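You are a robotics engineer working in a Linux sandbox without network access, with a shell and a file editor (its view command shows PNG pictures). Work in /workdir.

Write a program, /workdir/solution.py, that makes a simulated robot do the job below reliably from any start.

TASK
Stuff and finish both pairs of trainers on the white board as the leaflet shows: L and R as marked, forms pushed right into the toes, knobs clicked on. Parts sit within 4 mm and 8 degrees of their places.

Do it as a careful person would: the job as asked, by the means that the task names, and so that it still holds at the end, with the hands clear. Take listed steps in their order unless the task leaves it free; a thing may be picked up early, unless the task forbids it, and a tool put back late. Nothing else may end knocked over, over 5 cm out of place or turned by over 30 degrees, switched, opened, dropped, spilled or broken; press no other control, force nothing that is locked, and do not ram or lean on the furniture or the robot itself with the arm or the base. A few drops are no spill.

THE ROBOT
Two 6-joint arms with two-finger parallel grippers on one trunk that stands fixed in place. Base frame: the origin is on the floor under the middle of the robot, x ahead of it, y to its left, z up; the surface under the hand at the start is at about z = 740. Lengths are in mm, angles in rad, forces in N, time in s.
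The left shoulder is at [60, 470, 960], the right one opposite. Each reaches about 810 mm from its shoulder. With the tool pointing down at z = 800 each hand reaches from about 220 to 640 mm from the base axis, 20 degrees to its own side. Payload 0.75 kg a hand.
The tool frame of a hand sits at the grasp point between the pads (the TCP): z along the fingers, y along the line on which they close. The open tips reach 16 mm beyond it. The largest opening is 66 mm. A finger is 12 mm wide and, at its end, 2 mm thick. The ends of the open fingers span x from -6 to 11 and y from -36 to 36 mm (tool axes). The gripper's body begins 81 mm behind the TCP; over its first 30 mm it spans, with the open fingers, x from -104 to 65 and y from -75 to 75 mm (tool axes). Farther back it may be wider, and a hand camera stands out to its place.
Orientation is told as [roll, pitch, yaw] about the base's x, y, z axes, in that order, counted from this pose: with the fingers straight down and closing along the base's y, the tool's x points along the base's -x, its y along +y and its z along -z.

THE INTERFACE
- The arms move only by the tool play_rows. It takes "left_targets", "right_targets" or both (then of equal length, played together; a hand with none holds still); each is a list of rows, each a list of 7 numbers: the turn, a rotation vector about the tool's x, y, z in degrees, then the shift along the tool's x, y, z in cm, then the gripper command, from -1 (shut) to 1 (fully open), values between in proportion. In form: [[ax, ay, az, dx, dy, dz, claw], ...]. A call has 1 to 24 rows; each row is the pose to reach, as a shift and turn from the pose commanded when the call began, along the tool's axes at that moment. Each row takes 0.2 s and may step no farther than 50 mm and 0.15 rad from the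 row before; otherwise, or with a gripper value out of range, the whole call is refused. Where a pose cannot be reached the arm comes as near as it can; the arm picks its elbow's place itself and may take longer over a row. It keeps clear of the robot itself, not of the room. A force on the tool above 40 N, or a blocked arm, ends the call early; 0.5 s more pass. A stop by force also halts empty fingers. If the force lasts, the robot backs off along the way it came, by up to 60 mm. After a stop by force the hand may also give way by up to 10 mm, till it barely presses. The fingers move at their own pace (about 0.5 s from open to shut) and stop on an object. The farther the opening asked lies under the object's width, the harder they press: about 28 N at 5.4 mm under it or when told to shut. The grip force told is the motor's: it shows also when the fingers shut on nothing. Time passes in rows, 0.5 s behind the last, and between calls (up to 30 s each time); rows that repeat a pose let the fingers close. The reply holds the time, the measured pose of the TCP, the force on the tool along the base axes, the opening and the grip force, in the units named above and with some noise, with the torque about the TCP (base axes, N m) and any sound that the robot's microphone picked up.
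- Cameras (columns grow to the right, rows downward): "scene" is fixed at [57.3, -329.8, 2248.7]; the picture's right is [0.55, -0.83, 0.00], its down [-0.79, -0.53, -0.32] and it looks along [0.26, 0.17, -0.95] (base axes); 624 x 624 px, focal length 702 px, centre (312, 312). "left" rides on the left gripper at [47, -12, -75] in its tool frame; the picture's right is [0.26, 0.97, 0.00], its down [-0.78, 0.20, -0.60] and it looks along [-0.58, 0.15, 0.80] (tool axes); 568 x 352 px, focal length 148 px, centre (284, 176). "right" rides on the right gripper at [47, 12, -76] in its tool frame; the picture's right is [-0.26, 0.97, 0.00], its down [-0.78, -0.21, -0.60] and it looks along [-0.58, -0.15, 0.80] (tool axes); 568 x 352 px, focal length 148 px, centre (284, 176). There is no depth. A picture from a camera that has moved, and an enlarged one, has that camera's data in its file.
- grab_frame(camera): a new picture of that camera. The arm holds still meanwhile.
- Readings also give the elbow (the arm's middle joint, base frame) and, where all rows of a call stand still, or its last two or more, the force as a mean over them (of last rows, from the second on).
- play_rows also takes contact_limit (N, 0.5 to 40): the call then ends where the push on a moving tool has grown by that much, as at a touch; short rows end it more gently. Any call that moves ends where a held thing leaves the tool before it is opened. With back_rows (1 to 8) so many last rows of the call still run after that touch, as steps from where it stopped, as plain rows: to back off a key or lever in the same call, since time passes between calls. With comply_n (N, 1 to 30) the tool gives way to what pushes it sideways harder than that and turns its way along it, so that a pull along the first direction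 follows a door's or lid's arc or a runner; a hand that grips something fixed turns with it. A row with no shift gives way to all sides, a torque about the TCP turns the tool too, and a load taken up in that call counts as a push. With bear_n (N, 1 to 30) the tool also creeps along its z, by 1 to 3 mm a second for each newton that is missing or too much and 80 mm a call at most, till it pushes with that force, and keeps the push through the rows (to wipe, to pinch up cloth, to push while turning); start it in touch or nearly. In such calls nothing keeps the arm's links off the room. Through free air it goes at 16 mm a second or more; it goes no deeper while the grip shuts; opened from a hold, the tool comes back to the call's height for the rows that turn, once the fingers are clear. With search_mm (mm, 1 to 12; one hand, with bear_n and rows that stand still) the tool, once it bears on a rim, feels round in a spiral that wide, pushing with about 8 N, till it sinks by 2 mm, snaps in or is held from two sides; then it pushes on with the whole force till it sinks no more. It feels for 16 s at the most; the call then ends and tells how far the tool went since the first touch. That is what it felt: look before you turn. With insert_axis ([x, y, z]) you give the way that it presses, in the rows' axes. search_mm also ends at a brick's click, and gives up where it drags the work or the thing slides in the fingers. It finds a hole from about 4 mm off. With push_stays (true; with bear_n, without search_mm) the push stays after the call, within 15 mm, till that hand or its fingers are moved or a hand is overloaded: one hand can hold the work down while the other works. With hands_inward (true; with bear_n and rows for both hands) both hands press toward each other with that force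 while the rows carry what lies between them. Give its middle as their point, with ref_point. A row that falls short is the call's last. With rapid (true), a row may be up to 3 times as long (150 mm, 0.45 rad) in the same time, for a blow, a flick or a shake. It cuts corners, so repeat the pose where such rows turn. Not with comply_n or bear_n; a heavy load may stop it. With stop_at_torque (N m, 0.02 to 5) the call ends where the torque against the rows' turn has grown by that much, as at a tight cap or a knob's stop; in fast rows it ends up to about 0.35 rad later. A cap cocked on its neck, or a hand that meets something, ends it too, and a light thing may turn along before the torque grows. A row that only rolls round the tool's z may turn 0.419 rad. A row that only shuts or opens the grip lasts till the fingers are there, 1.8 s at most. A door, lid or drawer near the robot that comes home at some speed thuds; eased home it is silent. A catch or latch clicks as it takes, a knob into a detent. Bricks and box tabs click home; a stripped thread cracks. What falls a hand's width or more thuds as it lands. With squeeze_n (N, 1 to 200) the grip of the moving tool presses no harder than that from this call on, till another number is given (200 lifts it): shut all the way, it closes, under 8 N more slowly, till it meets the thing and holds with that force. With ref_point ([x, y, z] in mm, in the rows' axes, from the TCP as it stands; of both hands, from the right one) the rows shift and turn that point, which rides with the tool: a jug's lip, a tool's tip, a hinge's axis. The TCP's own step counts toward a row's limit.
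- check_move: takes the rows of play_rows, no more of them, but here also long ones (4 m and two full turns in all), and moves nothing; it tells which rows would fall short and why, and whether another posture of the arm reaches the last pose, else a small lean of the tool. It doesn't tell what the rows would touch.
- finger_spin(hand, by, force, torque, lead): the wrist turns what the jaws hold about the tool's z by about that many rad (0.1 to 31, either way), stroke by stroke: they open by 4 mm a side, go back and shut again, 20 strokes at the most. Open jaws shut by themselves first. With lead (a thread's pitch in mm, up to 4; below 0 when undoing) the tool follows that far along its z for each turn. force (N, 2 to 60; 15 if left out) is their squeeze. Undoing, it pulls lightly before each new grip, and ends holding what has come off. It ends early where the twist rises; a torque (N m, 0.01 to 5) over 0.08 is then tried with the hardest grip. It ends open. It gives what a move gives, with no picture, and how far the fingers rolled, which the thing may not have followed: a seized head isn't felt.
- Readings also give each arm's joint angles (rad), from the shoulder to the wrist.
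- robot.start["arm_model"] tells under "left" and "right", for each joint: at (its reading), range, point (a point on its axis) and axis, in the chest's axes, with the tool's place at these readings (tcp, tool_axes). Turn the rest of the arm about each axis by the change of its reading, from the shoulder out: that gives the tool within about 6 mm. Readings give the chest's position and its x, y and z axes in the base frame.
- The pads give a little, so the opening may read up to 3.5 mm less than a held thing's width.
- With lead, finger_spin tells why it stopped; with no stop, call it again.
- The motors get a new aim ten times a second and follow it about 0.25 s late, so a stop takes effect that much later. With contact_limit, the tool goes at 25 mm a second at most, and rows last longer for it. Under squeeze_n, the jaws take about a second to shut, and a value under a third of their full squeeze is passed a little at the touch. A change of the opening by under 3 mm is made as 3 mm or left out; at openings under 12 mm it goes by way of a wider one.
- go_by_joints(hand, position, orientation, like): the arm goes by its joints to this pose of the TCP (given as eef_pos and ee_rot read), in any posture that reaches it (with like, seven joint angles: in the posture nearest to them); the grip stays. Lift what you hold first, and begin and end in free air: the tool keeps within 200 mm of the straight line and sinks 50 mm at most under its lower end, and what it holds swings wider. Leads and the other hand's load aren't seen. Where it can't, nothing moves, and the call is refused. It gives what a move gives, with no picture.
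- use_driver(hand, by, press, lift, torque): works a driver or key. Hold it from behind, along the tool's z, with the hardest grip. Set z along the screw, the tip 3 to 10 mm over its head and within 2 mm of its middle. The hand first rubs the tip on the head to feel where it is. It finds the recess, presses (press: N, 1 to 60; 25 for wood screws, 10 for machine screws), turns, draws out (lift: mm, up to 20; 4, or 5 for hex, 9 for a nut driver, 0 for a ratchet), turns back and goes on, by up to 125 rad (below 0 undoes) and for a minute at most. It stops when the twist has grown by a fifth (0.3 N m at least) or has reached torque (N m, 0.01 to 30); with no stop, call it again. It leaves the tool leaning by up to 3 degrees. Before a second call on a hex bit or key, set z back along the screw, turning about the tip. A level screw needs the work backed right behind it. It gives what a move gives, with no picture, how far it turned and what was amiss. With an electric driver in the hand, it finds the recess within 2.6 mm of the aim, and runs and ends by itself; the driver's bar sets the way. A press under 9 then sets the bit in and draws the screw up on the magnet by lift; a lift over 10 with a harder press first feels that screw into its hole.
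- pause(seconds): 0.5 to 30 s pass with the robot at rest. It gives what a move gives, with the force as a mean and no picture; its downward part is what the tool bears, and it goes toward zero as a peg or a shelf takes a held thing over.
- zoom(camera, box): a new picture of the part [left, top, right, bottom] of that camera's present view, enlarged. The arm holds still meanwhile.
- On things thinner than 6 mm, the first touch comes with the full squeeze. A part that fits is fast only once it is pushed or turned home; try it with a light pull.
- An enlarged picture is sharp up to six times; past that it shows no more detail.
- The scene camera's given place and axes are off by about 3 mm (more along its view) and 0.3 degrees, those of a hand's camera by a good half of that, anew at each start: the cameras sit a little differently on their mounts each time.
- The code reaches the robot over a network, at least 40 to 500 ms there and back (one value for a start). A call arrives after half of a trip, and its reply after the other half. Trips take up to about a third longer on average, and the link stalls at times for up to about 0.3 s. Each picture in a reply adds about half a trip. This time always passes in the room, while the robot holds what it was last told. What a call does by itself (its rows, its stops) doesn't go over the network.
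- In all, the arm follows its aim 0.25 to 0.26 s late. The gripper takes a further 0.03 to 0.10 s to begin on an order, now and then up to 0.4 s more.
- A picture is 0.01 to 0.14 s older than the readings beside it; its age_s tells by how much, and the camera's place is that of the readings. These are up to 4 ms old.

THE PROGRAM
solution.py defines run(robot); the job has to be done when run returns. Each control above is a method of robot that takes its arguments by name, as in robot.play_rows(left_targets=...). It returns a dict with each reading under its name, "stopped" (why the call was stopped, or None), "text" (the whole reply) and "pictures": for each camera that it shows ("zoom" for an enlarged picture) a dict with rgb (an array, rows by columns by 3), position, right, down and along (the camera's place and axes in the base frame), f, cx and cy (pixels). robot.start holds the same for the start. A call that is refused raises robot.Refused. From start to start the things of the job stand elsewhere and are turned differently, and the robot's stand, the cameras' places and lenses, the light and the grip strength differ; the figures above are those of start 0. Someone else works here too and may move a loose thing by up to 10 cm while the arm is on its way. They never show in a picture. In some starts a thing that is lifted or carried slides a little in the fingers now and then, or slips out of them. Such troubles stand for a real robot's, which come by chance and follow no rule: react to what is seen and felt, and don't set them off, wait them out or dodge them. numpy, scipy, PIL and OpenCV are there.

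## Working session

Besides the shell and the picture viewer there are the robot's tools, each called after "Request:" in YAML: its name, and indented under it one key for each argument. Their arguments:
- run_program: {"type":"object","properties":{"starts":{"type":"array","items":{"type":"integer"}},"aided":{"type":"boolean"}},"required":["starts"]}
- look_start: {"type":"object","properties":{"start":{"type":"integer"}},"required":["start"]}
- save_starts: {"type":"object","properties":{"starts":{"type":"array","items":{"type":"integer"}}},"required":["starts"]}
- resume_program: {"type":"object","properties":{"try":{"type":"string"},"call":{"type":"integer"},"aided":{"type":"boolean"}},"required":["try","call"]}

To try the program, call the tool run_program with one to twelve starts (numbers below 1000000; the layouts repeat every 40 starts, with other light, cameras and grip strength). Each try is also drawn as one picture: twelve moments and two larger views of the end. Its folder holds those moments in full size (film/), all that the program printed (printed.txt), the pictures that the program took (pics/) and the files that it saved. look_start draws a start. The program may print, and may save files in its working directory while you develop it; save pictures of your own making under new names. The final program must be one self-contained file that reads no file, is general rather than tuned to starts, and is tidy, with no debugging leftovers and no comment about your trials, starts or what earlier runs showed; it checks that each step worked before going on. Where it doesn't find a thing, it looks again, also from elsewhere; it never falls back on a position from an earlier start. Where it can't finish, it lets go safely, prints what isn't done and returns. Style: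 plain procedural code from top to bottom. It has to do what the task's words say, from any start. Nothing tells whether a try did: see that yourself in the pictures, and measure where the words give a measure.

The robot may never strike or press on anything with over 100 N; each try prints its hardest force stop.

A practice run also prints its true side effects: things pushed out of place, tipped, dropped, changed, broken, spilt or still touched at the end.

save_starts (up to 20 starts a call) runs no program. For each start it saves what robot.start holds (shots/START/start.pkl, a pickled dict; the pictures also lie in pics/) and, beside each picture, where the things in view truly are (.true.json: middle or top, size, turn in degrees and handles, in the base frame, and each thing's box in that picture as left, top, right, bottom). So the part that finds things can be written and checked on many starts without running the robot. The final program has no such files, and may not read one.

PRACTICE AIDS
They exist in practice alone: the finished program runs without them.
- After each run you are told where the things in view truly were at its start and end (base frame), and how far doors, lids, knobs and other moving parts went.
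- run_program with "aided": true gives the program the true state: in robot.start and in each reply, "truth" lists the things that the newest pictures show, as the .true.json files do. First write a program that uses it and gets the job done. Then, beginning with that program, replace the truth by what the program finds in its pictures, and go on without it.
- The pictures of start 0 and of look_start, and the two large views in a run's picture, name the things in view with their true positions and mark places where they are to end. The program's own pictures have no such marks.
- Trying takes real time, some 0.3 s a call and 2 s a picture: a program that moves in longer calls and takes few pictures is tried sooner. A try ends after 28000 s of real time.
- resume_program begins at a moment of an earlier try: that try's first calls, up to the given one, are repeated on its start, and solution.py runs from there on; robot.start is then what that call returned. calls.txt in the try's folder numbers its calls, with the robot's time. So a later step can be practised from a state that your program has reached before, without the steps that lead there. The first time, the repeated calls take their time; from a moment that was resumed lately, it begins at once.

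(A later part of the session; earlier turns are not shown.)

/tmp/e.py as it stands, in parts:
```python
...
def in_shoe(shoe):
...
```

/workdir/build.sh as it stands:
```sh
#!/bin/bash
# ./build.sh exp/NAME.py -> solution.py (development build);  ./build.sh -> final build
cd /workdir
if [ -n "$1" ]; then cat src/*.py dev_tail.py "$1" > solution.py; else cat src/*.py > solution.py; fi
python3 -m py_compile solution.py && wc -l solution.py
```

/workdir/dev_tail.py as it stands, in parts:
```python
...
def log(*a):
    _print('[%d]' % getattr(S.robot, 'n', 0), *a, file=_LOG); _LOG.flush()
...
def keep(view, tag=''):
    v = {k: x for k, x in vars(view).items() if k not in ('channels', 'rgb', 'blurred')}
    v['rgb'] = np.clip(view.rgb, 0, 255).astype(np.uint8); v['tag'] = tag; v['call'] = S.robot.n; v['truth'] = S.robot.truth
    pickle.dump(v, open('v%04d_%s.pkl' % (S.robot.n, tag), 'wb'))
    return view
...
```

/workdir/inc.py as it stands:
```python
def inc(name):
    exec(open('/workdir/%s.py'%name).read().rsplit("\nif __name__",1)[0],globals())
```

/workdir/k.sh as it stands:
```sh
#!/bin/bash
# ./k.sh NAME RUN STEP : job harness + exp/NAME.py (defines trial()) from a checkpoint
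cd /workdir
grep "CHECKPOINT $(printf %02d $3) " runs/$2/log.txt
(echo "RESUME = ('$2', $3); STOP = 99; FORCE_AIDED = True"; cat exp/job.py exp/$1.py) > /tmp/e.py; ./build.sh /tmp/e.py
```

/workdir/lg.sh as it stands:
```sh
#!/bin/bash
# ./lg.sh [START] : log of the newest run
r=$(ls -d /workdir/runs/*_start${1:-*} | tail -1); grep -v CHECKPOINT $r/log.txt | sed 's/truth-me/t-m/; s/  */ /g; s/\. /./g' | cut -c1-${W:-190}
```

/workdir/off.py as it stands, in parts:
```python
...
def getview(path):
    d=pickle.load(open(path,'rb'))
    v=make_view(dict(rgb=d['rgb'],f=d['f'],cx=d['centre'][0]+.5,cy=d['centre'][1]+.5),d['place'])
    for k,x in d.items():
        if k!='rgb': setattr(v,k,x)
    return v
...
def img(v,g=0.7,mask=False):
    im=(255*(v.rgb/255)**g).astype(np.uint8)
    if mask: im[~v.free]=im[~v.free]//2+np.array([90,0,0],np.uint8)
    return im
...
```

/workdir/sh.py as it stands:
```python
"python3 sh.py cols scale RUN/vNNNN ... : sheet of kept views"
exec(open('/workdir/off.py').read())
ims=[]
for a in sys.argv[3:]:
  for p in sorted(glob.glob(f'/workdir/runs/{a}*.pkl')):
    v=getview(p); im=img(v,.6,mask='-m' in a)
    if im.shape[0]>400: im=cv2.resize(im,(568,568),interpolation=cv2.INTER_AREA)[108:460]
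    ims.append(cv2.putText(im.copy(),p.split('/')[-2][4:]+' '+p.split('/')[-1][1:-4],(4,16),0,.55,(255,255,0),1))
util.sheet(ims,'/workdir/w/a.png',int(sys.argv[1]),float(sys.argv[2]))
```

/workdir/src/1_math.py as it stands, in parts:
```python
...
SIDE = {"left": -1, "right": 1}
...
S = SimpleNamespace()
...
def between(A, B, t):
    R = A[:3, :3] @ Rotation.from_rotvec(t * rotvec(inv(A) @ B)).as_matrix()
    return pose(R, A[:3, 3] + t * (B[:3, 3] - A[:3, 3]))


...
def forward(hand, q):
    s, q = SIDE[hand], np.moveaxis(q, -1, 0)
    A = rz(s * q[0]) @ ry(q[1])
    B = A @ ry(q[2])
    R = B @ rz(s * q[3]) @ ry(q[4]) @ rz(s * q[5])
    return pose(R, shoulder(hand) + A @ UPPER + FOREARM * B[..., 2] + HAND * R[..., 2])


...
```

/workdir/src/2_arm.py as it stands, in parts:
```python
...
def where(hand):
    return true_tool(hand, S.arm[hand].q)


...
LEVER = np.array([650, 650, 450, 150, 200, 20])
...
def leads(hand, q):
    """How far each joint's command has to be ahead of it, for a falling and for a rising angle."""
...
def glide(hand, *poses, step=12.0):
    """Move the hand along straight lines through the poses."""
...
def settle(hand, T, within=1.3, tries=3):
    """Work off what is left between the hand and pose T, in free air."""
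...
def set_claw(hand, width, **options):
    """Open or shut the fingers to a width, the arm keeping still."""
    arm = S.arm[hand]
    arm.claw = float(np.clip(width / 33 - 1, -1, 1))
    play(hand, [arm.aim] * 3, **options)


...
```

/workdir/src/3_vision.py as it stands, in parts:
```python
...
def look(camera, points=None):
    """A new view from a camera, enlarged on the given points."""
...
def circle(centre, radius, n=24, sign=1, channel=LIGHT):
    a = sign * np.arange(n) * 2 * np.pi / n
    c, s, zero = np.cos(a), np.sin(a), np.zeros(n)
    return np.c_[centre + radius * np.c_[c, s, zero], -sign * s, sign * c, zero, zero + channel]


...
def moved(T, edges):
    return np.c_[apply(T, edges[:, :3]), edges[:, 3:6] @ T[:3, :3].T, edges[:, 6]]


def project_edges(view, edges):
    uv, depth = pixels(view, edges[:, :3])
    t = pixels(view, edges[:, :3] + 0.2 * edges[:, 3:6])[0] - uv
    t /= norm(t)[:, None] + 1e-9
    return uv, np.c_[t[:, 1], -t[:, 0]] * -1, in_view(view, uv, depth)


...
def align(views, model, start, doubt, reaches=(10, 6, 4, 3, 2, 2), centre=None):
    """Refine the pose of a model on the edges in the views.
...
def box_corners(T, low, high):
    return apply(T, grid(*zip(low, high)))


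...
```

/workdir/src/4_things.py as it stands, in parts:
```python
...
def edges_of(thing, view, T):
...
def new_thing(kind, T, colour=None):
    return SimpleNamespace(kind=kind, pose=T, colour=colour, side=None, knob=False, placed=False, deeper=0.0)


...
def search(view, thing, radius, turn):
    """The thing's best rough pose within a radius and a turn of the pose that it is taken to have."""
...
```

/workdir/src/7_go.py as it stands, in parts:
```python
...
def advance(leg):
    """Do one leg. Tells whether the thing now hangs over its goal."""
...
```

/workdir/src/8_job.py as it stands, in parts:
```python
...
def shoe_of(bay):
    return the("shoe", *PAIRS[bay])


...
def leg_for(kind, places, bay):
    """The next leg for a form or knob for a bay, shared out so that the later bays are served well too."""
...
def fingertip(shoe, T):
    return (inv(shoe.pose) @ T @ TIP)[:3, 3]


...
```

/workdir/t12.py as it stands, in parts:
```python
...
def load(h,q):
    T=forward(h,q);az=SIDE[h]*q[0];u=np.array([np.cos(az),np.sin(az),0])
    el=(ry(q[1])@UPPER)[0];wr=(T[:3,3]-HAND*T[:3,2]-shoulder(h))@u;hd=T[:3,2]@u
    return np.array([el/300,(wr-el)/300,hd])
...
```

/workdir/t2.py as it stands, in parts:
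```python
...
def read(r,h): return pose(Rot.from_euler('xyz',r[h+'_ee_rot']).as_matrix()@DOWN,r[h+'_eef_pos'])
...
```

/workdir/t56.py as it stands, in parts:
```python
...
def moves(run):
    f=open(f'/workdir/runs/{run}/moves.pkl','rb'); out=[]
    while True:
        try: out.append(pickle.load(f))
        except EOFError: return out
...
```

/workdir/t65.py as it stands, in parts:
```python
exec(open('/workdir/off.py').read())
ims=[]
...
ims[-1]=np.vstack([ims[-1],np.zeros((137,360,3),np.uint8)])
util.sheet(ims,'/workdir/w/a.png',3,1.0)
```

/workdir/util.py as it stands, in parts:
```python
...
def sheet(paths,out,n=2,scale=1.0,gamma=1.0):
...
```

```bash
cd /workdir; for s in 3 83 18 58 2 7; do echo "== $s"; sed -n '/RESULT plan/,$p' runs/061_start$s/log.txt | sed 's/truth-me/t-m/; s/  */ /g' | cut -c1-200; done; tail -12 runs/061_start18/calls.txt | cut -c1-200
```

```text
== 3
[46] RESULT plan [115.5 -7.8 65.5] tip -11.9 back 6.0 yaw -1.3 cost 11.8 q [ 0.57 1.18 0.63 -0.13 0.35 0.63]
[46] leg card cost 11.8 [('r', 53, '(119.4 -0.0 29.0 @178.7)')]
[48] sight card True 40/43 (-173.9 -160.3 5.0 @85.1) moved [-0.3 -0.6] t-m [-0.9 0.6 -0.5] yaw -0.4 tilt 0/0
[55] held width 49.4 q [ 0.57 1.14 0.63 -0.11 0.37 0.61] t-m [-1.3 -0.4 -0.6] yaw -0.9 tilt 14/13
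[55] expect [116.1 -7.5 87.6] tip -12.3 back 6.0 yaw -1.3
[56] seen 47/55 [115.8 -6.7 87.7] tip -12.9 back 6.2 yaw -2.8 | truth [114.8 -8. 87. ] tilt 14 yaw 88
[61] seek aside [0. 0.] lag -0.2
[62] in width 49.0 q [ 0.58 1.17 0.64 -0.13 0.33 0.62] t-m [-0.8 -0.1 -0.4] yaw -0.6 tilt 14/13
[63] slid dp [-1.6 -0.9 -0.6] dr [ 0.1 -0.1 0.1]
[64] seen 36/38 [114.7 -7.8 64.8] tip -12.4 back 8.7 yaw -2.7 | truth [113.8 -8.9 64. ] tilt 15 yaw 89
[64] let go dp [0. 0. 0.] dr [ 0. 0. -0.] 49.0
[67] seen 33/40 [118.9 -0.3 54.6] tip 0.0 back 0.1 yaw -1.7 | truth [118.9 -2. 53. ] tilt 0 yaw 90
[67] RESULT released [118.9 -2. 53. ] tilt 0 yaw 90
== 83
[54] RESULT plan [110.1 -4.1 64. ] tip -6.8 back 15.0 yaw -1.9 cost 11.6 q [ 0.61 1.17 0.63 -0.31 0.4 0.75]
[54] leg card cost 11.6 [('r', 9, '(119.8 0.3 28.0 @-1.9)')]
[56] sight card True 38/43 (-173.8 -160.2 5.0 @-95.0) moved [-0.5 0.7] t-m [ 1.6 -0.8 -0.5] yaw 0.4 tilt 0/0
[66] held width 50.8 q [ 0.61 1.13 0.63 -0.28 0.43 0.73] t-m [-0. 1. -0.3] yaw 2.8 tilt 17/17
[66] expect [112.8 -4.1 92.3] tip -7.4 back 15.5 yaw -2.4
[67] seen 48/55 [112.6 -3.1 92.8] tip -7.3 back 15.7 yaw -2.2 | truth [112.8 -3.2 92. ] tilt 17 yaw 90
[77] seek aside [-1.1 1. ] lag -1.3
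[78] in width 50.8 q [ 0.61 1.17 0.64 -0.33 0.4 0.74] t-m [ 0.7 1.8 -0.1] yaw 1.2 tilt 18/16
[79] slid dp [-1. -0.7 -0.2] dr [-0.1 0. 0.4]
[80] seen 33/37 [108.8 -3.4 62.2] tip -6.3 back 17.3 yaw -2.1 | truth [108.8 -3.2 62. ] tilt 19 yaw 90
[80] let go dp [0. 0. 0.] dr [-0. 0. 0.] 50.8
[83] seen 36/40 [119.2 -0.9 54.9] tip 0.2 back -0.3 yaw -1.6 | truth [119.7 -0.1 53. ] tilt 0 yaw 90
[83] RESULT released [119.7 -0.1 53. ] tilt 0 yaw 90
== 18
[46] RESULT plan [115.5 -6.4 64.1] tip -9.9 back 6.0 yaw -1.0 cost 14.3 q [ 0.6 1.21 0.62 -0.22 0.27 0.63]
[46] leg card cost 14.3 [('r', 59, '(119.4 0.1 27.3 @179.0)')]
[48] sight card True 37/43 (-160.6 -152.7 5.0 @88.2) moved [ 0.3 -1.7] t-m [-0.6 1.8 -0.5] yaw -1.2 tilt 0/0
[56] held width 47.6 q [ 0.6 1.16 0.63 -0.22 0.29 0.62] t-m [-2.6 -0.6 -0.4] yaw -0.9 tilt 12/11
[56] expect [117.6 -7.6 86.4] tip -10.0 back 6.4 yaw -1.2
[57] seen 45/54 [116.4 -7.7 87.3] tip -10.4 back 5.9 yaw -3.5 | truth [115. -8.2 86. ] tilt 12 yaw 88
[62] seek aside [0. 0.] lag 1.3
[63] in width 47.0 q [ 0.6 1.22 0.6 -0.21 0.27 0.6 ] t-m [-2.6 -0. -0.7] yaw -1.6 tilt 11/11
[64] RESULT trouble the right arm was stopped: stopped in row 3 (right hand): the force on the tool passed its limit at 40 N (the readings are from after the stop); the commanded pose is now the measu
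== 58
[46] RESULT plan [113.2 -4.2 62.7] tip -6.9 back 10.0 yaw -1.2 cost 14.4 q [ 0.62 1.21 0.6 -0.32 0.32 0.69]
[46] leg card cost 14.4 [('r', 55, '(119.7 0.3 26.0 @178.8)')]
[48] sight card True 41/43 (-160.8 -152.4 5.0 @87.7) moved [ 0.1 -1.3] t-m [-0.4 1.7 -0.5] yaw -0.8 tilt 0/0
[57] held width 45.4 q [ 0.62 1.17 0.62 -0.31 0.34 0.68] t-m [-3.5 -1.4 -1.3] yaw -6.4 tilt 13/12
[57] expect [114.6 -5.8 84.3] tip -7.0 back 10.0 yaw -1.7
[58] seen 52/54 [112.1 -6.3 84.1] tip -8.1 back 10.5 yaw -9.8 | truth [111.1 -7.3 83. ] tilt 13 yaw 82
[62] RESULT trouble a pose is out of the right arm's reach
== 2
[49] RESULT plan [110.1 6.2 65. ] tip 9.7 back 15.0 yaw 2.7 cost 10.3 q [ 0.82 1.04 0.75 -0.68 1.05 1.26]
[49] leg card cost 10.3 [('l', 1, '(119.8 -0.1 29.3 @2.7)')]
[51] sight card True 39/42 (-164.2 -83.0 5.0 @-76.3) moved [-0.1 0.2] t-m [ 0.1 -0.2 -0.5] yaw 0.3 tilt 0/0
[55] RESULT trouble the card is not held
== 7
[45] RESULT plan [108.3 7.5 65.7] tip 11.4 back 18.0 yaw 3.9 cost 12.5 q [ 0.82 0.98 0.94 -0.86 0.96 1.47]
[45] leg card cost 12.5 [('l', 5, '(119.9 0.0 30.9 @3.9)')]
[48] sight card True 38/42 (-186.2 -156.7 5.0 @-83.4) moved [0.1 0.3] t-m [-0.8 -0.1 -0.5] yaw 0.4 tilt 0/0
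[55] RESULT trouble something keeps the hand from the card
53 98.8 s play_rows
54 100.2 s play_rows
55 105.6 s play_rows
56 105.8 s zoom
57 106.0 s zoom
58 107.4 s play_rows
59 108.5 s play_rows
60 109.5 s play_rows
61 110.7 s play_rows
62 112.4 s play_rows
63 112.6 s zoom
64 114.0 s play_rows
```

```bash
cd /workdir; cat off.py; cat > t66.py <<'E'
exec(open('/workdir/off.py').read())
ims=[]
for r,n in (('18','0048_sight_card'),('3','0048_sight_card'),('18','0057_card'),('3','0067_card')):
    v=getview('/workdir/runs/061_start%s/v%s.pkl'%(r,n)); S.board=v.board
    T=v.thing.pose if 'sight' in n else align([v], lambda v,T: edges_of(new_thing('card',T),v,T), v.starts[-1],[0.05,0.08,0.05,3,3,3],(16, 11, 8, 5, 4, 3)).pose
    im=img(v,.7).copy(); E=moved(T,edges_of(new_thing('card',T),v,T)); uv,nn,vis=project_edges(v,E)
    for p in uv[vis]: cv2.circle(im,tuple(np.round(p*8).astype(int)),8,(255,0,0),-1,shift=3)
    ims.append(im)
util.sheet(ims,'/workdir/w/a.png',2,1.0)
E
python3 t66.py
```

```text
"offline helper: loads the real code"
import pickle,glob,json,sys
import util
for f in sorted(glob.glob('/workdir/src/*.py')): exec(compile(open(f).read(),f,'exec'))
np.set_printoptions(precision=2,suppress=True,linewidth=200)
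def getview(path):
    d=pickle.load(open(path,'rb'))
    v=make_view(dict(rgb=d['rgb'],f=d['f'],cx=d['centre'][0]+.5,cy=d['centre'][1]+.5),d['place'])
    for k,x in d.items():
        if k!='rgb': setattr(v,k,x)
    return v
def views(run,tag='*'): return [getview(p) for p in sorted(glob.glob(f'/workdir/runs/{run}/v*_{tag}.pkl'))]
def img(v,g=0.7,mask=False):
    im=(255*(v.rgb/255)**g).astype(np.uint8)
    if mask: im[~v.free]=im[~v.free]//2+np.array([90,0,0],np.uint8)
    return im
def draw(im,v,P,col=(255,255,0),r=0,k=1):
    uv,d=pixels(v,np.asarray(P)[...,:3].reshape(-1,3))
    for (a,b),z in zip(uv,d):
        if z>5 and abs(a)<3000 and abs(b)<3000: cv2.circle(im,(int(round((a+.5)*k-.5)),int(round((b+.5)*k-.5))),r,col,-1)
    return im
def show(T):
    return '(%.1f %.1f %.1f | %s)' % (*T[:3, 3], np.round(Rotation.from_matrix(T[:3, :3]).as_euler('xyz', degrees=True), 1))
def true_pose(t):
    return flat(*t['centre'][:2], (t['yaw'] + 90) * DEG, t['foot_top_z'][0])
def loadck(run,name):
    n,d=pickle.load(open(f'/workdir/runs/{run}/ck_{name}.pkl','rb'));vars(S).update(d);return n
```

View /workdir/w/a.png

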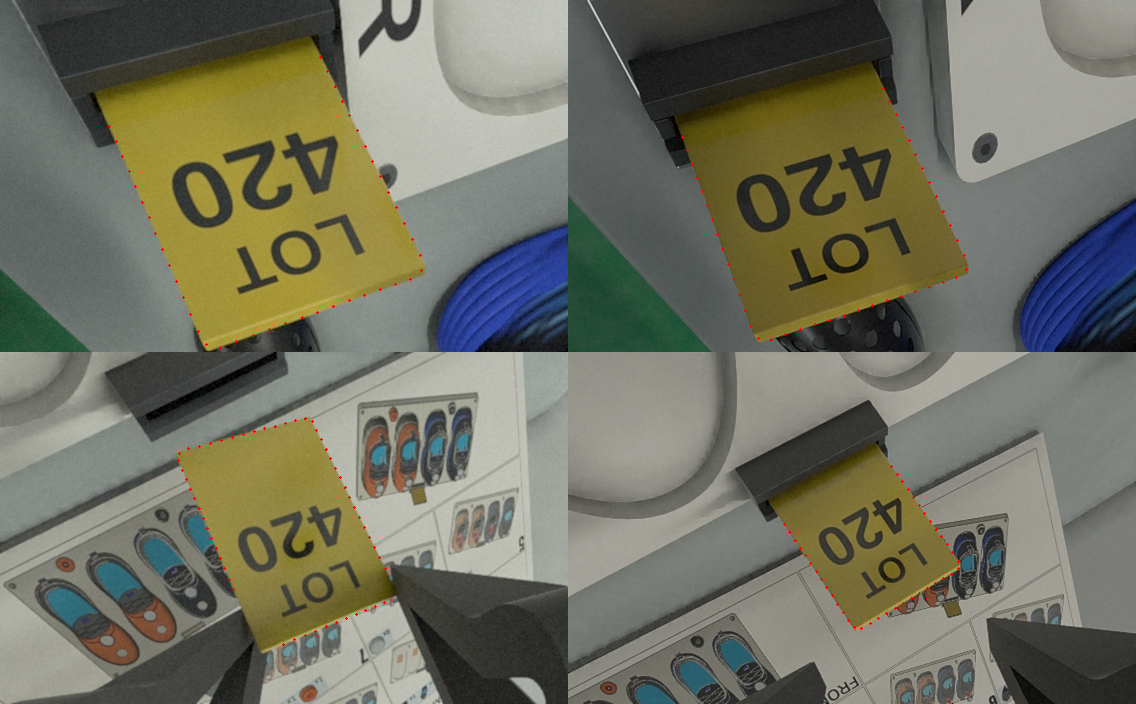

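```bash
cd /workdir; for f in runs/05[3-7]_start*/log.txt; do echo "$(echo $f | cut -d/ -f2) held=$(grep -c ' held' $f) $(grep -h 'Trouble' $f | sed 's/.*Trouble: //; s/(.*//' | cut -c1-42 | sort | uniq -c | sed 's/  */ /g' | tr '\n' ';')"; done | cut -c1-230; python3 - <<'E'
import re,glob,numpy as np
for f in sorted(glob.glob('/workdir/runs/05[3-7]_start*/log.txt')):
    last=''
    for l in open(f):
        if ' leg ' in l: last=l.split('cost')[0].split('leg')[1]
        m=re.search(r'held width.*truth-me \[(.*?)\](?: yaw (\S+))? tilt (\d+)/(\d+)',l)
        if m:
            d=np.array(m[1].split(),float)
            if np.abs(d).max()>3.5 or abs(int(m[3])-int(m[4]))>6 or (m[2] and abs(float(m[2]))>6): print(f.split('/')[-2],l.split()[0],last,d,m[2],m[3],m[4])
E
```

```text
053_start8 held=0 
054_start8 held=0 
055_start8 held=0 
056_start0 held=9 
056_start1 held=9 
056_start10 held=10  1 the form is not where it was;
056_start12 held=13 
056_start13 held=10 
056_start18 held=6  4 the black R shoe is not to be seen; 1 the black R shoe is not where it was;
056_start2 held=10  1 the left arm was stopped: stopped in row 5;
056_start3 held=5  4 the black R shoe is not to be seen; 1 the black R shoe is not where it was; 1 the orange L shoe is not where it was;
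056_start5 held=12  1 something keeps the hand from the orange R; 2 the form does not move in the orange R sho; 1 the left arm was stopped: stopped in row 4;
056_start6 held=4  4 the black R shoe is not to be seen; 1 the black R shoe is not where it was;
057_start10 held=19  4 the card is not to be seen; 1 the card is not where it was; 1 the form is not held; 1 the form is not where it was; 1 the orange R shoe is not where it was;
057_start14 held=11  5 the form does not move in the black R shoe; 1 the left arm was stopped: stopped in row 5; 1 the right arm was stopped: stopped in row ;
057_start15 held=18  4 the card is not to be seen; 1 the card is not where it was;
057_start16 held=19  1 something keeps the hand from the card; 3 the card is not to be seen; 1 the card is not where it was; 1 the knob is not where it was; 1 the left arm was stopped: stopped in row 2; 1 the orange ring does not 
057_start17 held=14  1 the black R shoe is not where it was; 5 the knob is not where it was;
057_start18 held=22  1 the black R shoe is not where it was;
057_start2 held=20  2 the left arm was stopped: out of reach; 1 the left arm was stopped: stopped in row 4;
057_start3 held=13  5 no grip and no way are free;
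057_start5 held=21  3 no grip and no way are free; 4 something keeps the hand from the black R ; 1 something keeps the hand from the black ri; 5 something keeps the hand from the knob; 2 something keeps the hand from the orange L;
057_start6 held=21  2 something keeps the hand from the black L ; 4 the card is not to be seen; 1 the card is not where it was; 1 the form does not move in the black R shoe;
056_start12 [58]  black L shoe  [-5.3 -3.  -0.2] 5.7 1 0
056_start13 [378]  form  [ 0.8  0.7 -0.1] 7.3 45 45
056_start2 [377]  form  [-2.2 -1.2  3.1] -7.4 46 45
057_start10 [900]  card  [-4.6  1.  -0.6] -0.2 5 0
057_start14 [370]  form  [-0.   0.5  1.4] 7.7 46 45
057_start16 [546]  orange L shoe  [ 0.6 -1.6 -4.6] 2.0 4 0
057_start16 [1072]  card  [-4.3  0.7 -0.7] -2.1 25 24
057_start18 [530]  form  [0.9 0.2 0.7] -6.2 45 45
057_start2 [449]  form  [-4.4 -1.4  4.6] -7.4 47 45
057_start3 [508]  form  [-1.1 -0.2 -0.2] -6.5 46 45
057_start5 [105]  black L shoe  [ 1.6  1.8 -3.8] -3.0 4 0
057_start5 [153]  black R shoe  [ 6.1  5.2 -7.5] -8.0 9 0
057_start5 [1044]  form  [-2.9 -5.   3.1] 1.6 49 44
057_start6 [415]  form  [-0.3  0.5  0.3] 6.2 46 45
```

```bash
cd /workdir; sed -n '/STEP 22/,/STEP 24/p' runs/057_start10/log.txt | grep -v CHECKP | sed 's/truth-me/t-m/; s/  */ /g' | cut -c1-180; echo; sed -n '/STEP 21/,/STEP 22/p' runs/057_start10/log.txt | sed 's/truth-me/t-m/; s/  */ /g' | cut -c1-180 | grep -v fingers
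```

```text
[482] STEP 22 put_form (3,) cpu 27
[482] leg form cost 4.8 [('r', 1, '(-12.5 -150.7 78.0 @0.0)')]
[487] sight form True 48/64 (-155.7 -402.3 -0.0 @63.0) moved [ 0.9 -0.7] t-m [-1.2 0.8 0. ] yaw 0.0 tilt 0/0
[490] Trouble: the form is not held
[490] RECOVER right dp [1. 1.9 2.7] dr [ 0.6 -0.3 -0. ]
[501] survey True (-482.9 -119.0 -740.0 @-0.0) off [-3.93 4.55 0. ]
[501] leg form cost 4.8 [('r', 1, '(-12.5 -150.7 78.0 @0.0)')]
[504] sight form True 44/64 (-160.2 -403.1 -0.0 @60.4) moved [ 0.8 -0.9] t-m [-0.8 0.6 0. ] yaw -0.4 tilt 0/0
[512] held width 54.4 q [ 0.85 0.95 0.6 0.07 1.62 -2.29] t-m [ 0. 0.8 -0.7] yaw -0.5 tilt 45/44
[514] let go dp [-1.7 -0.1 -1.6] dr [ 0.1 0.4 -0.3] 54.4
[517] AFTER shoe (-46.9 -149.6 64.0 @1.0) tilt 1
[517] STEP 23 drag_form (3,) cpu 28
[517] fingers 0.0 right [0. 0. 0.]
[519] sight orange R shoe False 23/112 (2.5 -150.7 8.0 @0.0) moved [0. 0.] t-m [-40.4 2.1 4. ] yaw -0.1 tilt 5/0
[519] Trouble: the orange R shoe is not where it was
[519] RECOVER
[532] lookout [312.95 -10.9 740. ] True
[537] lookout [452.95 -10.88 740. ] True
[539] lookout [ 312.97 -140.9 740. ] True
[542] lookout [452.93 119.12 740. ] True
[544] lookout [312.93 119.1 740. ] True
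[547] lookout [ 452.97 -140.88 740. ] True
[547] lookout [572.95 -10.86 740. ] False
[550] lookout [572.93 119.14 740. ] True
[552] lookout [452.91 249.12 740. ] True
[555] lookout [ 312.99 -270.9 740. ] True
[557] lookout [ 572.97 -140.86 740. ] True
[560] lookout [312.91 249.1 740. ] True
[563] lookout [ 452.99 -270.88 740. ] True
[566] lookout [572.91 249.14 740. ] True
[569] lookout [ 572.99 -270.86 740. ] True
[571] lookout [ 313.01 -400.9 740. ] True
[573] lookout [ 453.01 -400.88 740. ] True
[576] lookout [312.89 379.1 740. ] True
[578] lookout [452.89 379.12 740. ] True
[581] lookout [ 573.01 -400.86 740. ] True
[584] lookout [572.89 379.14 740. ] True
[586] lookout [312.87 509.1 740. ] True
[588] lookout [452.87 509.12 740. ] True
[590] lookout [572.87 509.14 740. ] True
[592] lookout [312.85 639.1 740. ] True
[594] lookout [452.85 639.12 740. ] True
[596] lookout [572.85 639.14 740. ] True
[597] survey False (-482.9 -119.0 -740.0 @-0.0) black_R_shoe(2.7 50.8 8.0 @-0.6) black_L_shoe(2.4 149.7 8.0 @1.0) orange_L_shoe(3.0 -49.9 8.0 @-0.5) orange_ring(-223.7 166.4 0.0 @-
[597] fingers 0.0 right [0. 0. 0.]
[601] sight orange R shoe True 91/107 (-42.9 -149.7 12.5 @0.5) moved [ 0.6 -0.9] t-m [ 0.7 1.3 -0.3] yaw -0.6 tilt 5/5
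[606] sight orange R shoe True 79/87 (-37.5 -149.7 11.5 @0.0) moved [ 5.4 -0. ] t-m [-0.2 0.5 0.6] yaw -0.0 tilt 5/4
[611] sight orange R shoe True 85/90 (-34.5 -149.6 11.5 @-1.0) moved [3. 0.1] t-m [0.1 0.6 0.7] yaw 0.0 tilt 5/4
[616] sight orange R shoe True 86/92 (-32.1 -148.8 11.3 @-1.3) moved [2.4 0.9] t-m [0.7 1. 0.8] yaw 0.3 tilt 5/4
[621] sight orange R shoe True 81/89 (-29.3 -148.1 10.9 @-1.8) moved [2.9 0.7] t-m [-0. 0.5 1.2] yaw -0.2 tilt 5/4
[626] sight orange R shoe False 31/127 (-29.3 -148.1 10.9 @-1.8) moved [0. 0.] t-m [16. 0.5 0.2] yaw -3.2 tilt 4/4
[631] sight orange R shoe True 66/77 (-16.3 -143.0 13.7 @-0.5) moved [12.9 5.1] t-m [0.4 0.7 0.7] yaw -0.5 tilt 7/6
[636] sight orange R shoe True 73/81 (-5.7 -143.2 12.3 @-0.4) moved [10.6 -0.1] t-m [0.5 1. 0. ] yaw 0.4 tilt 6/6
[640] dragged -64,3,48 -33,-1,50 -61,3,52 -34,3,51 -61,3,52 -36,4,52 -62,3,51 -36,3,52 -61,3,52 -36,3,52 -61,3,51 -36,4,53 -64,5,49 -34,-1,48 -61,1,45 shoe (-2.9 -144.6 3.0 @-1.0) 
[640] STEP 24 push_form (3,) cpu 37

[482] STEP 21 bring_near (3,) cpu 27
[482] CHECKPOINT 22 call 482 clock 801.2
[482] STEP 22 put_form (3,) cpu 27
```

```bash
cd /workdir; ls runs/057_start10 | grep -E "v05[01]"; python3 sh.py 3 0.7 057_start10/v0512 057_start10/v0517 057_start10/v0519; grep -n "AFTER" runs/057_start*/log.txt | grep -v " 8.0 @\| 7.0 @\| 0.0 @" | cut -c1-150 | head
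```

```text
v0500_table.pkl
v0504_sight_form.pkl
v0512_held.pkl
v0517_after.pkl
v0519_sight_shoe.pkl
runs/057_start10/log.txt:190:[517]   AFTER shoe (-46.9 -149.6 64.0 @1.0) tilt 1
runs/057_start16/log.txt:310:[871]   AFTER shoe (7.9 -152.8 4.0 @4.0) tilt 4 form [44.3  3.6 38. ] yaw 1 tilt 4
runs/057_start17/log.txt:98:[300]   AFTER shoe (-50.1 50.7 51.0 @-1.0) tilt 5
runs/057_start5/log.txt:445:[1761]   AFTER shoe (4.6 -56.3 3.0 @1.8) tilt 4 form [46.9 -4.3 39. ] yaw -3 tilt 4
```

View /workdir/w/a.png

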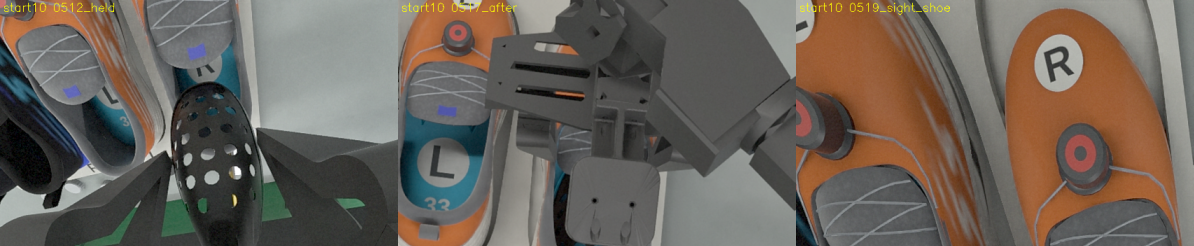

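```bash
cd /workdir; grep -B8 -A6 "AFTER shoe (-50.1" runs/057_start17/log.txt | sed 's/truth-me/t-m/; s/  */ /g' | cut -c1-170; cat > exp/f9.py <<'E'
def trial():
    bay = 1
    shoe, leg = shoe_of(bay), leg_for("form", form_places, bay)
    advance(leg); hand = leg.hand
    path = leg.path @ leg.grip
    settle(hand, path[0]); glide(hand, *path[1:], step=5)
    def st(tag):
        keep(look(hand, box_corners(where(hand), (-60, -70, -10), (60, 70, 60))), tag)
        log(tag, S.arm[hand].width, 'tip', fingertip(shoe, where(hand)), in_shoe(shoe), [t.get('now') for t in S.robot.truth if 'tongue' in t['name']], S.robot.last[hand + '_ft_force'])
    st('in'); set_claw(hand, 66); st('open')
    for t in (0.15, 0.3, 0.5, 1):
        glide(hand, between(path[-1], path[0], t), step=9); st('out')
E
./k.sh f9 057_start17 12
```

```text
[283] fingers 0.0 left [0. 0. 0.]
[283] fingers 0.0 left [0. 0. 0.]
[283] CHECKPOINT 12 call 283 clock 451.4
[283] STEP 12 put_form (1,) cpu 15
[283] leg form cost 3.1 [('l', 0, '(-13.1 49.6 78.0 @0.1)')]
[286] sight form True 34/40 (-178.3 291.7 0.0 @-101.1) moved [ 0. -0.8] t-m [ 0.1 -0. -0. ] yaw -0.9 tilt 0/0
[296] held width 54.7 q [0.68 0.87 0.76 0.06 1.59 0.73] t-m [ 0. -0.2 0. ] yaw -0.3 tilt 45/44
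[297] let go dp [-2. 0.4 -2.1] dr [0.1 0.4 0.6] 54.7
[300] AFTER shoe (-50.1 50.7 51.0 @-1.0) tilt 5
[300] CHECKPOINT 13 call 300 clock 492.2
[300] STEP 13 drag_form (1,) cpu 18
[300] fingers 0.0 left [0. 0. 0.]
[303] sight black R shoe False 10/72 (1.9 49.6 8.0 @0.1) moved [0. 0.] t-m [-51. 0. 5.] yaw -1.1 tilt 6/0
[303] Trouble: the black R shoe is not where it was
[303] RECOVER
[283] CHECKPOINT 12 call 283 clock 451.4
2011 solution.py
```

Request:
resume_program:
  try: "057_start17"
  call: 283
  aided: true

```text
start 17: the program ran to its end; ended at 490 s after 24 calls; force stops 0; side effects: none; picture: runs/062_start17/film.png
truly, at the start (base frame, mm): small black trainer middle [558.0, -209.0, 787.0], turned -89.0 degrees; small shoe form middle [406.0, 506.0, 756.0], turned -127.0 degrees; small black trainer middle [635.0, 484.0, 787.0], turned -102.0 degrees; small shoe form middle [359.0, 357.0, 756.0], turned 168.0 degrees; small orange trainer middle [559.0, 309.0, 787.0], turned -93.0 degrees; small shoe form middle [385.0, -205.0, 756.0], turned -176.0 degrees; small orange trainer middle [539.0, -414.0, 787.0], turned 23.0 degrees; small shoe form middle [378.0, -348.0, 756.0], turned 161.0 degrees; black size ring middle [328.0, -12.0, 747.0], turned -171.0 degrees; orange size ring middle [386.0, -20.0, 747.0], turned -111.0 degrees; yellow lot card middle [351.0, -81.0, 782.0], turned -7.0 degrees; lacing knob middle [342.0, 242.0, 746.0], turned -97.0 degrees; lacing knob middle [365.0, 174.0, 746.0], turned -9.0 degrees; lacing knob middle [364.0, 33.0, 746.0], turned -96.0 degrees; lacing knob middle [389.0, 85.0, 746.0], turned 164.0 degrees; card stand middle [351.0, -81.0, 749.0], turned -7.0 degrees
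truly, at the end (base frame, mm): small black trainer middle [540.0, 213.0, 795.0], turned -89.0 degrees; small shoe form middle [587.0, 211.0, 783.0], turned -91.0 degrees; small black trainer middle [540.0, 116.0, 795.0], turned -91.0 degrees; small shoe form middle [503.0, 115.0, 783.0], turned -91.0 degrees; small orange trainer middle [540.0, 16.0, 795.0], turned -90.0 degrees; small shoe form middle [385.0, -205.0, 756.0], turned -176.0 degrees; small orange trainer middle [541.0, -84.0, 795.0], turned -91.0 degrees; small shoe form middle [378.0, -348.0, 756.0], turned 161.0 degrees; black size ring middle [328.0, -12.0, 747.0], turned -171.0 degrees; orange size ring middle [386.0, -20.0, 747.0], turned -111.0 degrees; yellow lot card middle [351.0, -81.0, 782.0], turned -7.0 degrees; lacing knob middle [342.0, 242.0, 746.0], turned -97.0 degrees; lacing knob middle [365.0, 174.0, 746.0], turned -9.0 degrees; lacing knob middle [364.0, 33.0, 746.0], turned -96.0 degrees; lacing knob middle [389.0, 85.0, 746.0], turned 164.0 degrees; small black right trainer tongue middle [542.0, 116.0, 812.0], turned to -0.3 degrees (shut -40.0, open 75.0)
truly, parts that move: small orange left trainer tongue turns from -40 (shut) to 75 (open) degrees: 0.1 at the start, 0.1 to 0.3 on the way, 0.3 at the end; small black left trainer tongue turns from -40 (shut) to 75 (open) degrees: 0 at the start, -0.3 to 53.9 on the way, 1.8 at the end; small black right trainer tongue turns from -40 (shut) to 75 (open) degrees: 0 at the start, -0.3 to 53.6 on the way, -0.3 at the end; small orange right trainer tongue turns from -40 (shut) to 75 (open) degrees: 0 at the start, 0 to 0.4 on the way, 0.4 at the end
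```

```bash
cd /workdir; W=220 ./lg.sh 17 | tail -7; python3 sh.py 3 0.75 062_start17/v029[89] 062_start17/v030
```

```text
[295] held width 54.7 q [0.68 0.88 0.74 0.06 1.6 0.73] t-m [ 0.4 -0.2 -0.1] yaw -1.3 tilt 45/45
[297] in 54.7 tip [-6.46 -0.21 70.27] shoe (2.9 49.7 7.0 @0.0) tilt 1 form [-8.-0.3 82.] yaw -1 tilt 35 [53.6] [-24.9, 18.5, -0.3]
[299] open 65.6 tip [-4.89 0.16 71.17] shoe (2.9 50.7 8.0 @-1.0) tilt 0 form [-37.-0.9 35.] yaw 0 tilt 0 [-0.3] [-23.4, 17.5, -0.2]
[301] out 65.6 tip [-13.87 -0.35 79.82] shoe (2.9 50.7 8.0 @-1.0) tilt 0 form [-37.-0.9 35.] yaw 0 tilt 0 [-0.3] [25.1, -17.9, -2.7]
[303] out 65.6 tip [-23.77 1.08 86.18] shoe (2.9 50.7 8.0 @-1.0) tilt 0 form [-37.-0.9 35.] yaw 0 tilt 0 [-0.3] [1.0, -0.5, -6.0]
[305] out 65.6 tip [-32.34 -0.3 99.85] shoe (2.9 50.7 8.0 @-1.0) tilt 0 form [-37.-0.9 35.] yaw 0 tilt 0 [-0.3] [0.9, -0.7, -7.7]
[307] out 65.6 tip [-58.15 0.38 125.05] shoe (2.9 50.7 8.0 @-1.0) tilt 0 form [-37.-0.9 35.] yaw 0 tilt 0 [-0.3] [20.9, -16.5, -1.2]
```

View /workdir/w/a.png

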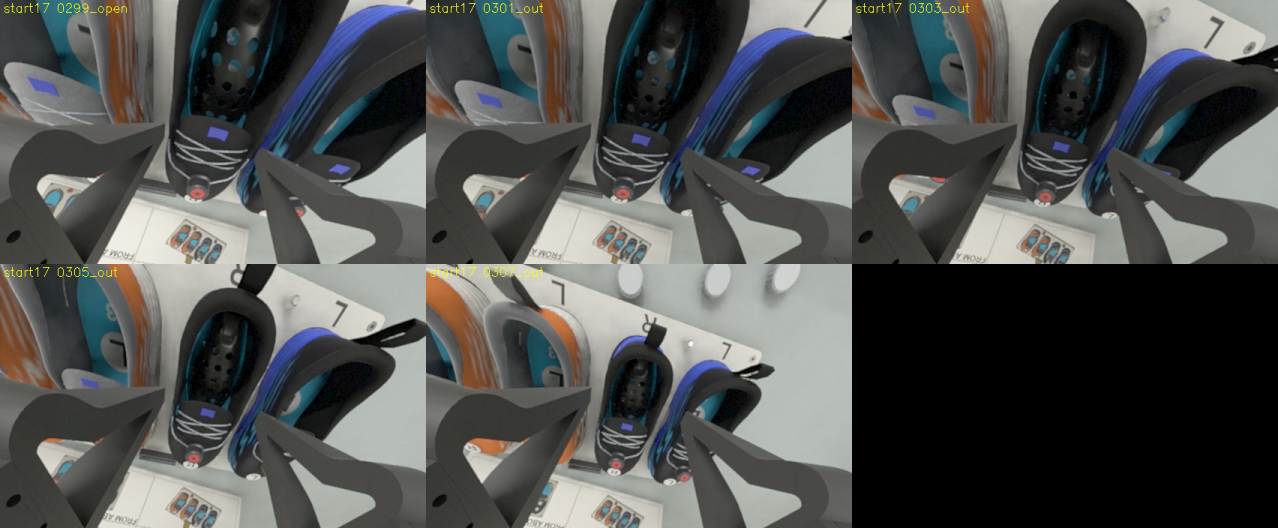

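```bash
cd /workdir; cat > mv.py <<'E'
"python3 mv.py RUN first last : recorded moves"
exec(open('/workdir/off.py').read())
f=open('/workdir/runs/%s/moves.pkl'%sys.argv[1],'rb')
while True:
    try: m=pickle.load(f)
    except EOFError: break
    if int(sys.argv[2])<=m['call']<=int(sys.argv[3]):
        h=m['hand']; print(m['call'],h[0],'/'.join(m['who'][-3:]),'n',len(m['path']),'move',(forward(h,m['path'][-1])-forward(h,m['q0']))[:3,3].round(1),'miss',(forward(h,m['q'])-forward(h,m['path'][-1]))[:3,3].round(1),'q',m['q'],m.get('F',''),m.get('w',''))
E
python3 mv.py 061_start7 47 60; python3 mv.py 061_start2 51 60; grep -h "let go" runs/057_start*/log.txt | awk '$NF>53 && $NF<58' | sed 's/.*dp \[\(.*\)\] dr.*/\1/' | awk '{printf "%s ", $3}'
```

```text
48 l take/come_down/glide n 4 move [ -0.1   1.5 -42.4] miss [-0.4  0.2 -1.4] q [ 1.2   0.69  1.42 -0.33  0.45  0.09]  
49 l come_down/settle/glide n 1 move [ 0.4 -0.2  1.4] miss [-0.6  0.4 -2.6] q [ 1.2   0.7   1.43 -0.34  0.45  0.1 ]  
50 l come_down/settle/glide n 1 move [ 1.1 -0.7  4.6] miss [ 0.4 -0.2 -0.8] q [ 1.2   0.69  1.42 -0.32  0.46  0.1 ]  
51 l come_down/settle/glide n 1 move [-1.1  0.5 -0.2] miss [ 0.8 -0.1 -0.6] q [ 1.2   0.69  1.42 -0.34  0.45  0.11]  
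52 l take/come_down/glide n 3 move [ -0.4   0.2 -12.4] miss [ 0.1  0.1 -1.5] q [ 1.2   0.72  1.43 -0.35  0.42  0.11]  
53 l take/settle/glide n 1 move [-0.1 -0.1  1.5] miss [ 0.5  1.8 -2. ] q [ 1.2   0.72  1.43 -0.36  0.43  0.12]  
54 l take/settle/glide n 1 move [-1.  -3.3  3.6] miss [ 0.4 -2.3  2.5] q [ 1.2   0.72  1.41 -0.34  0.44  0.11]  
51 l take/come_down/glide n 4 move [  0.8  -2.1 -43.2] miss [-1.7  0.3 -1.1] q [ 1.18  0.58  1.61 -0.47  0.48  0.3 ]  
52 l come_down/settle/glide n 1 move [ 1.7 -0.3  1.1] miss [-0.6 -0.3 -0.6] q [ 1.18  0.59  1.6  -0.47  0.49  0.3 ]  
53 l take/come_down/glide n 3 move [  0.4   0.3 -11.5] miss [-0.8  0.9 -0.5] q [ 1.17  0.6   1.61 -0.49  0.46  0.31]  
-0.1 -0.1 0.9 -0.4 -1.6 0.9 -0.8 0.8 -1. -0.8 -1.8 -1.1 -1.3 -0.8 -1.6 -1.7 -2.1 -0. 0.5 -0.9 -0. -0.6 -0.2 -1.6 -1.2 -0. -1.4 1.7 1.1 -0. 0.2 1.3 2.5 3.7 0.8 -0.2 -1.2 -1.2 -0.2 -0.7 
```

```bash
cd /workdir; cat > t67.py <<'E'
exec(open('/workdir/off.py').read())
def moves(run):
    f=open(run,'rb')
    while True:
        try: yield pickle.load(f)
        except EOFError: return
S.arm={h:SimpleNamespace(load=0) for h in SIDE}
if __name__=='__main__':
  rows=[]
  for r in sorted(glob.glob('/workdir/runs/0[56]*/moves.pkl')):
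    for m in moves(r):
        if 'seek' in m['who'] or 'one' in m['who'][-2:] or 'steer' in m['who']: continue
        h=m['hand']; S.arm[h].load=m['load']; P=np.vstack([m['q0'],m['path']]); L=leads(h,m['path'][-1])
        for j in range(6):
            d=P[-1,j]-P[max(0,len(P)-3),j]
            if abs(d)*LEVER[j]<0.5: continue
            rows.append((hash(r+h)%10**6,j,d>0,len(m['path']),abs(d),1000*(m['aim'][j]-m['q'][j]-L[int(d>0),j]),abs(m['q'][j]-m['q0'][j]),'settle' in m['who'],'travel' in m['who']))
  R=np.array(rows,float)
  for j in range(6):
    for d in (0,1):
        o=''
        for tag,k in (('settle',(R[:,7]==1)&(R[:,6]>3e-4)),('glide',(R[:,7]==0)&(R[:,8]==0)),('travel',R[:,8]==1)):
            X=R[k&(R[:,1]==j)&(R[:,2]==d)]; r=np.clip(X[:,5],-15,15)
            w=np.concatenate([r[X[:,0]==s]-r[X[:,0]==s].mean() for s in set(X[:,0]) if (X[:,0]==s).sum()>2] or [[0]])
            o+=' | %s n%3d mean %5.1f sd %4.1f within %4.1f'%(tag,len(r),r.mean(),r.std(),w.std())
        print(j,'up' if d else 'dn',o)
E
python3 t67.py
```

```text
0 dn  | settle n 68 mean  -0.1 sd  1.5 within  1.4 | glide n 63 mean   0.0 sd  1.5 within  1.4 | travel n203 mean  -0.4 sd  3.5 within  3.2
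0 up  | settle n 72 mean   0.5 sd  1.6 within  1.3 | glide n 81 mean  -0.2 sd  1.5 within  1.3 | travel n210 mean  -0.0 sd  2.3 within  1.9
1 dn  | settle n106 mean  -0.9 sd  4.3 within  4.0 | glide n140 mean   0.4 sd  4.0 within  3.5 | travel n168 mean   0.3 sd  4.4 within  3.3
1 up  | settle n 81 mean   0.3 sd  4.2 within  3.9 | glide n166 mean  -0.2 sd  4.3 within  4.1 | travel n255 mean  -0.0 sd  4.7 within  4.3
2 dn  | settle n101 mean   1.7 sd  7.5 within  6.9 | glide n137 mean   1.2 sd  7.0 within  6.6 | travel n192 mean   0.2 sd  7.2 within  6.5
2 up  | settle n 94 mean   0.5 sd  5.9 within  5.7 | glide n159 mean  -1.5 sd  5.6 within  5.2 | travel n228 mean  -0.7 sd  5.6 within  4.9
3 dn  | settle n 46 mean   0.2 sd  4.3 within  3.7 | glide n113 mean   0.9 sd  5.6 within  5.0 | travel n183 mean  -2.2 sd  4.9 within  4.4
3 up  | settle n 67 mean   0.9 sd  4.8 within  4.7 | glide n103 mean   0.3 sd  5.5 within  5.1 | travel n179 mean   2.6 sd  3.7 within  3.5
4 dn  | settle n 90 mean  -0.4 sd  5.0 within  4.7 | glide n166 mean  -0.5 sd  4.8 within  4.4 | travel n201 mean   0.2 sd  5.5 within  5.1
4 up  | settle n 67 mean  -1.4 sd  6.1 within  5.5 | glide n138 mean  -0.8 sd  5.4 within  4.9 | travel n201 mean  -0.6 sd  5.2 within  4.6
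5 dn  | settle n  1 mean -15.0 sd  0.0 within  0.0 | glide n 42 mean  -1.5 sd  4.4 within  3.7 | travel n172 mean  -1.2 sd  4.6 within  4.1
5 up  | settle n  0 mean   nan sd  nan within  0.0 | glide n 44 mean   0.3 sd  6.4 within  3.5 | travel n181 mean   0.5 sd  5.2 within  4.5/workdir/t67.py:25: RuntimeWarning: Mean of empty slice.
  o+=' | %s n%3d mean %5.1f sd %4.1f within %4.1f'%(tag,len(r),r.mean(),r.std(),w.std())
numpy/_core/_methods.py:144: RuntimeWarning: invalid value encountered in scalar divide
  ret = ret.dtype.type(ret / rcount)
numpy/_core/_methods.py:222: RuntimeWarning: Degrees of freedom <= 0 for slice
  ret = _var(a, axis=axis, dtype=dtype, out=out, ddof=ddof,
numpy/_core/_methods.py:180: RuntimeWarning: invalid value encountered in divide
  arrmean = um.true_divide(arrmean, div, out=arrmean,
numpy/_core/_methods.py:214: RuntimeWarning: invalid value encountered in scalar divide
  ret = ret.dtype.type(ret / rcount)
```

```bash
cd /workdir; cat > t68.py <<'E'
exec(open("/workdir/inc.py").read()); inc("t67")
rows=[]
for r in sorted(glob.glob('/workdir/runs/0[56]*/moves.pkl')):
    last={}
    for m in moves(r):
        h=m['hand']; S.arm[h].load=m['load']; P=np.vstack([m['q0'],m['path']]); L=leads(h,m['path'][-1])
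        contact='seek' in m['who'] and 'settle' not in m['who'] or 'one' in m['who'][-2:] or 'steer' in m['who'] or 'drag_form' in m['who'] or 'push_form' in m['who']
        for j in range(6):
            d=P[-1,j]-P[max(0,len(P)-3),j]
            if contact: last.pop((h,j),None); continue
            if abs(d)*LEVER[j]<0.5: continue
            res=1000*(m['aim'][j]-m['q'][j]-L[int(d>0),j]); moved=(m['q'][j]-m['q0'][j])*np.sign(d)
            if (h,j) in last and 'travel' not in m['who']:
                rows.append((j,d>0,last[h,j][0]==(d>0),last[h,j][1],res,'settle' in m['who'],moved*1000,abs(d)*1000,last[h,j][2]))
            last[h,j]=(d>0,res,'travel' in m['who'])
R=np.array(rows,float)
for j in range(5):
    for st in (1,0):
      o=''
      for same in (1,0):
        X=R[(R[:,0]==j)&(R[:,2]==same)&(R[:,5]==st)&(abs(R[:,3])<25)&(abs(R[:,4])<25)]
        b=np.polyfit(X[:,3],X[:,4],1); o+=' | %s n%3d slope %5.2f sd %4.1f -> %4.1f'%('same' if same else 'opp ',len(X),b[0],X[:,4].std(),(X[:,4]-np.polyval(b,X[:,3])).std())
      print(j,'settle' if st else 'glide ',o)
E
python3 t68.py
```

```text
0 settle  | same n 82 slope  0.71 sd  2.0 ->  1.5 | opp  n 97 slope  0.20 sd  1.4 ->  1.4
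0 glide   | same n 51 slope  0.26 sd  1.7 ->  1.6 | opp  n 77 slope  0.07 sd  1.5 ->  1.5
1 settle  | same n109 slope  0.40 sd  3.8 ->  3.3 | opp  n113 slope  0.28 sd  4.9 ->  4.7
1 glide   | same n183 slope  0.30 sd  4.3 ->  4.1 | opp  n107 slope  0.39 sd  4.2 ->  3.9
2 settle  | same n 88 slope  0.24 sd  5.8 ->  5.6 | opp  n136 slope -0.11 sd  7.6 ->  7.6
2 glide   | same n130 slope  0.32 sd  6.6 ->  6.2 | opp  n141 slope  0.03 sd  6.7 ->  6.7
3 settle  | same n 86 slope  0.18 sd  5.8 ->  5.7 | opp  n 49 slope  0.08 sd  5.3 ->  5.3
3 glide   | same n126 slope  0.49 sd  5.5 ->  4.8 | opp  n 72 slope  0.43 sd  4.9 ->  4.6
4 settle  | same n 99 slope  0.16 sd  4.9 ->  4.9 | opp  n 77 slope -0.09 sd  6.6 ->  6.6
4 glide   | same n164 slope  0.28 sd  5.4 ->  5.1 | opp  n125 slope  0.06 sd  4.5 ->  4.5
```

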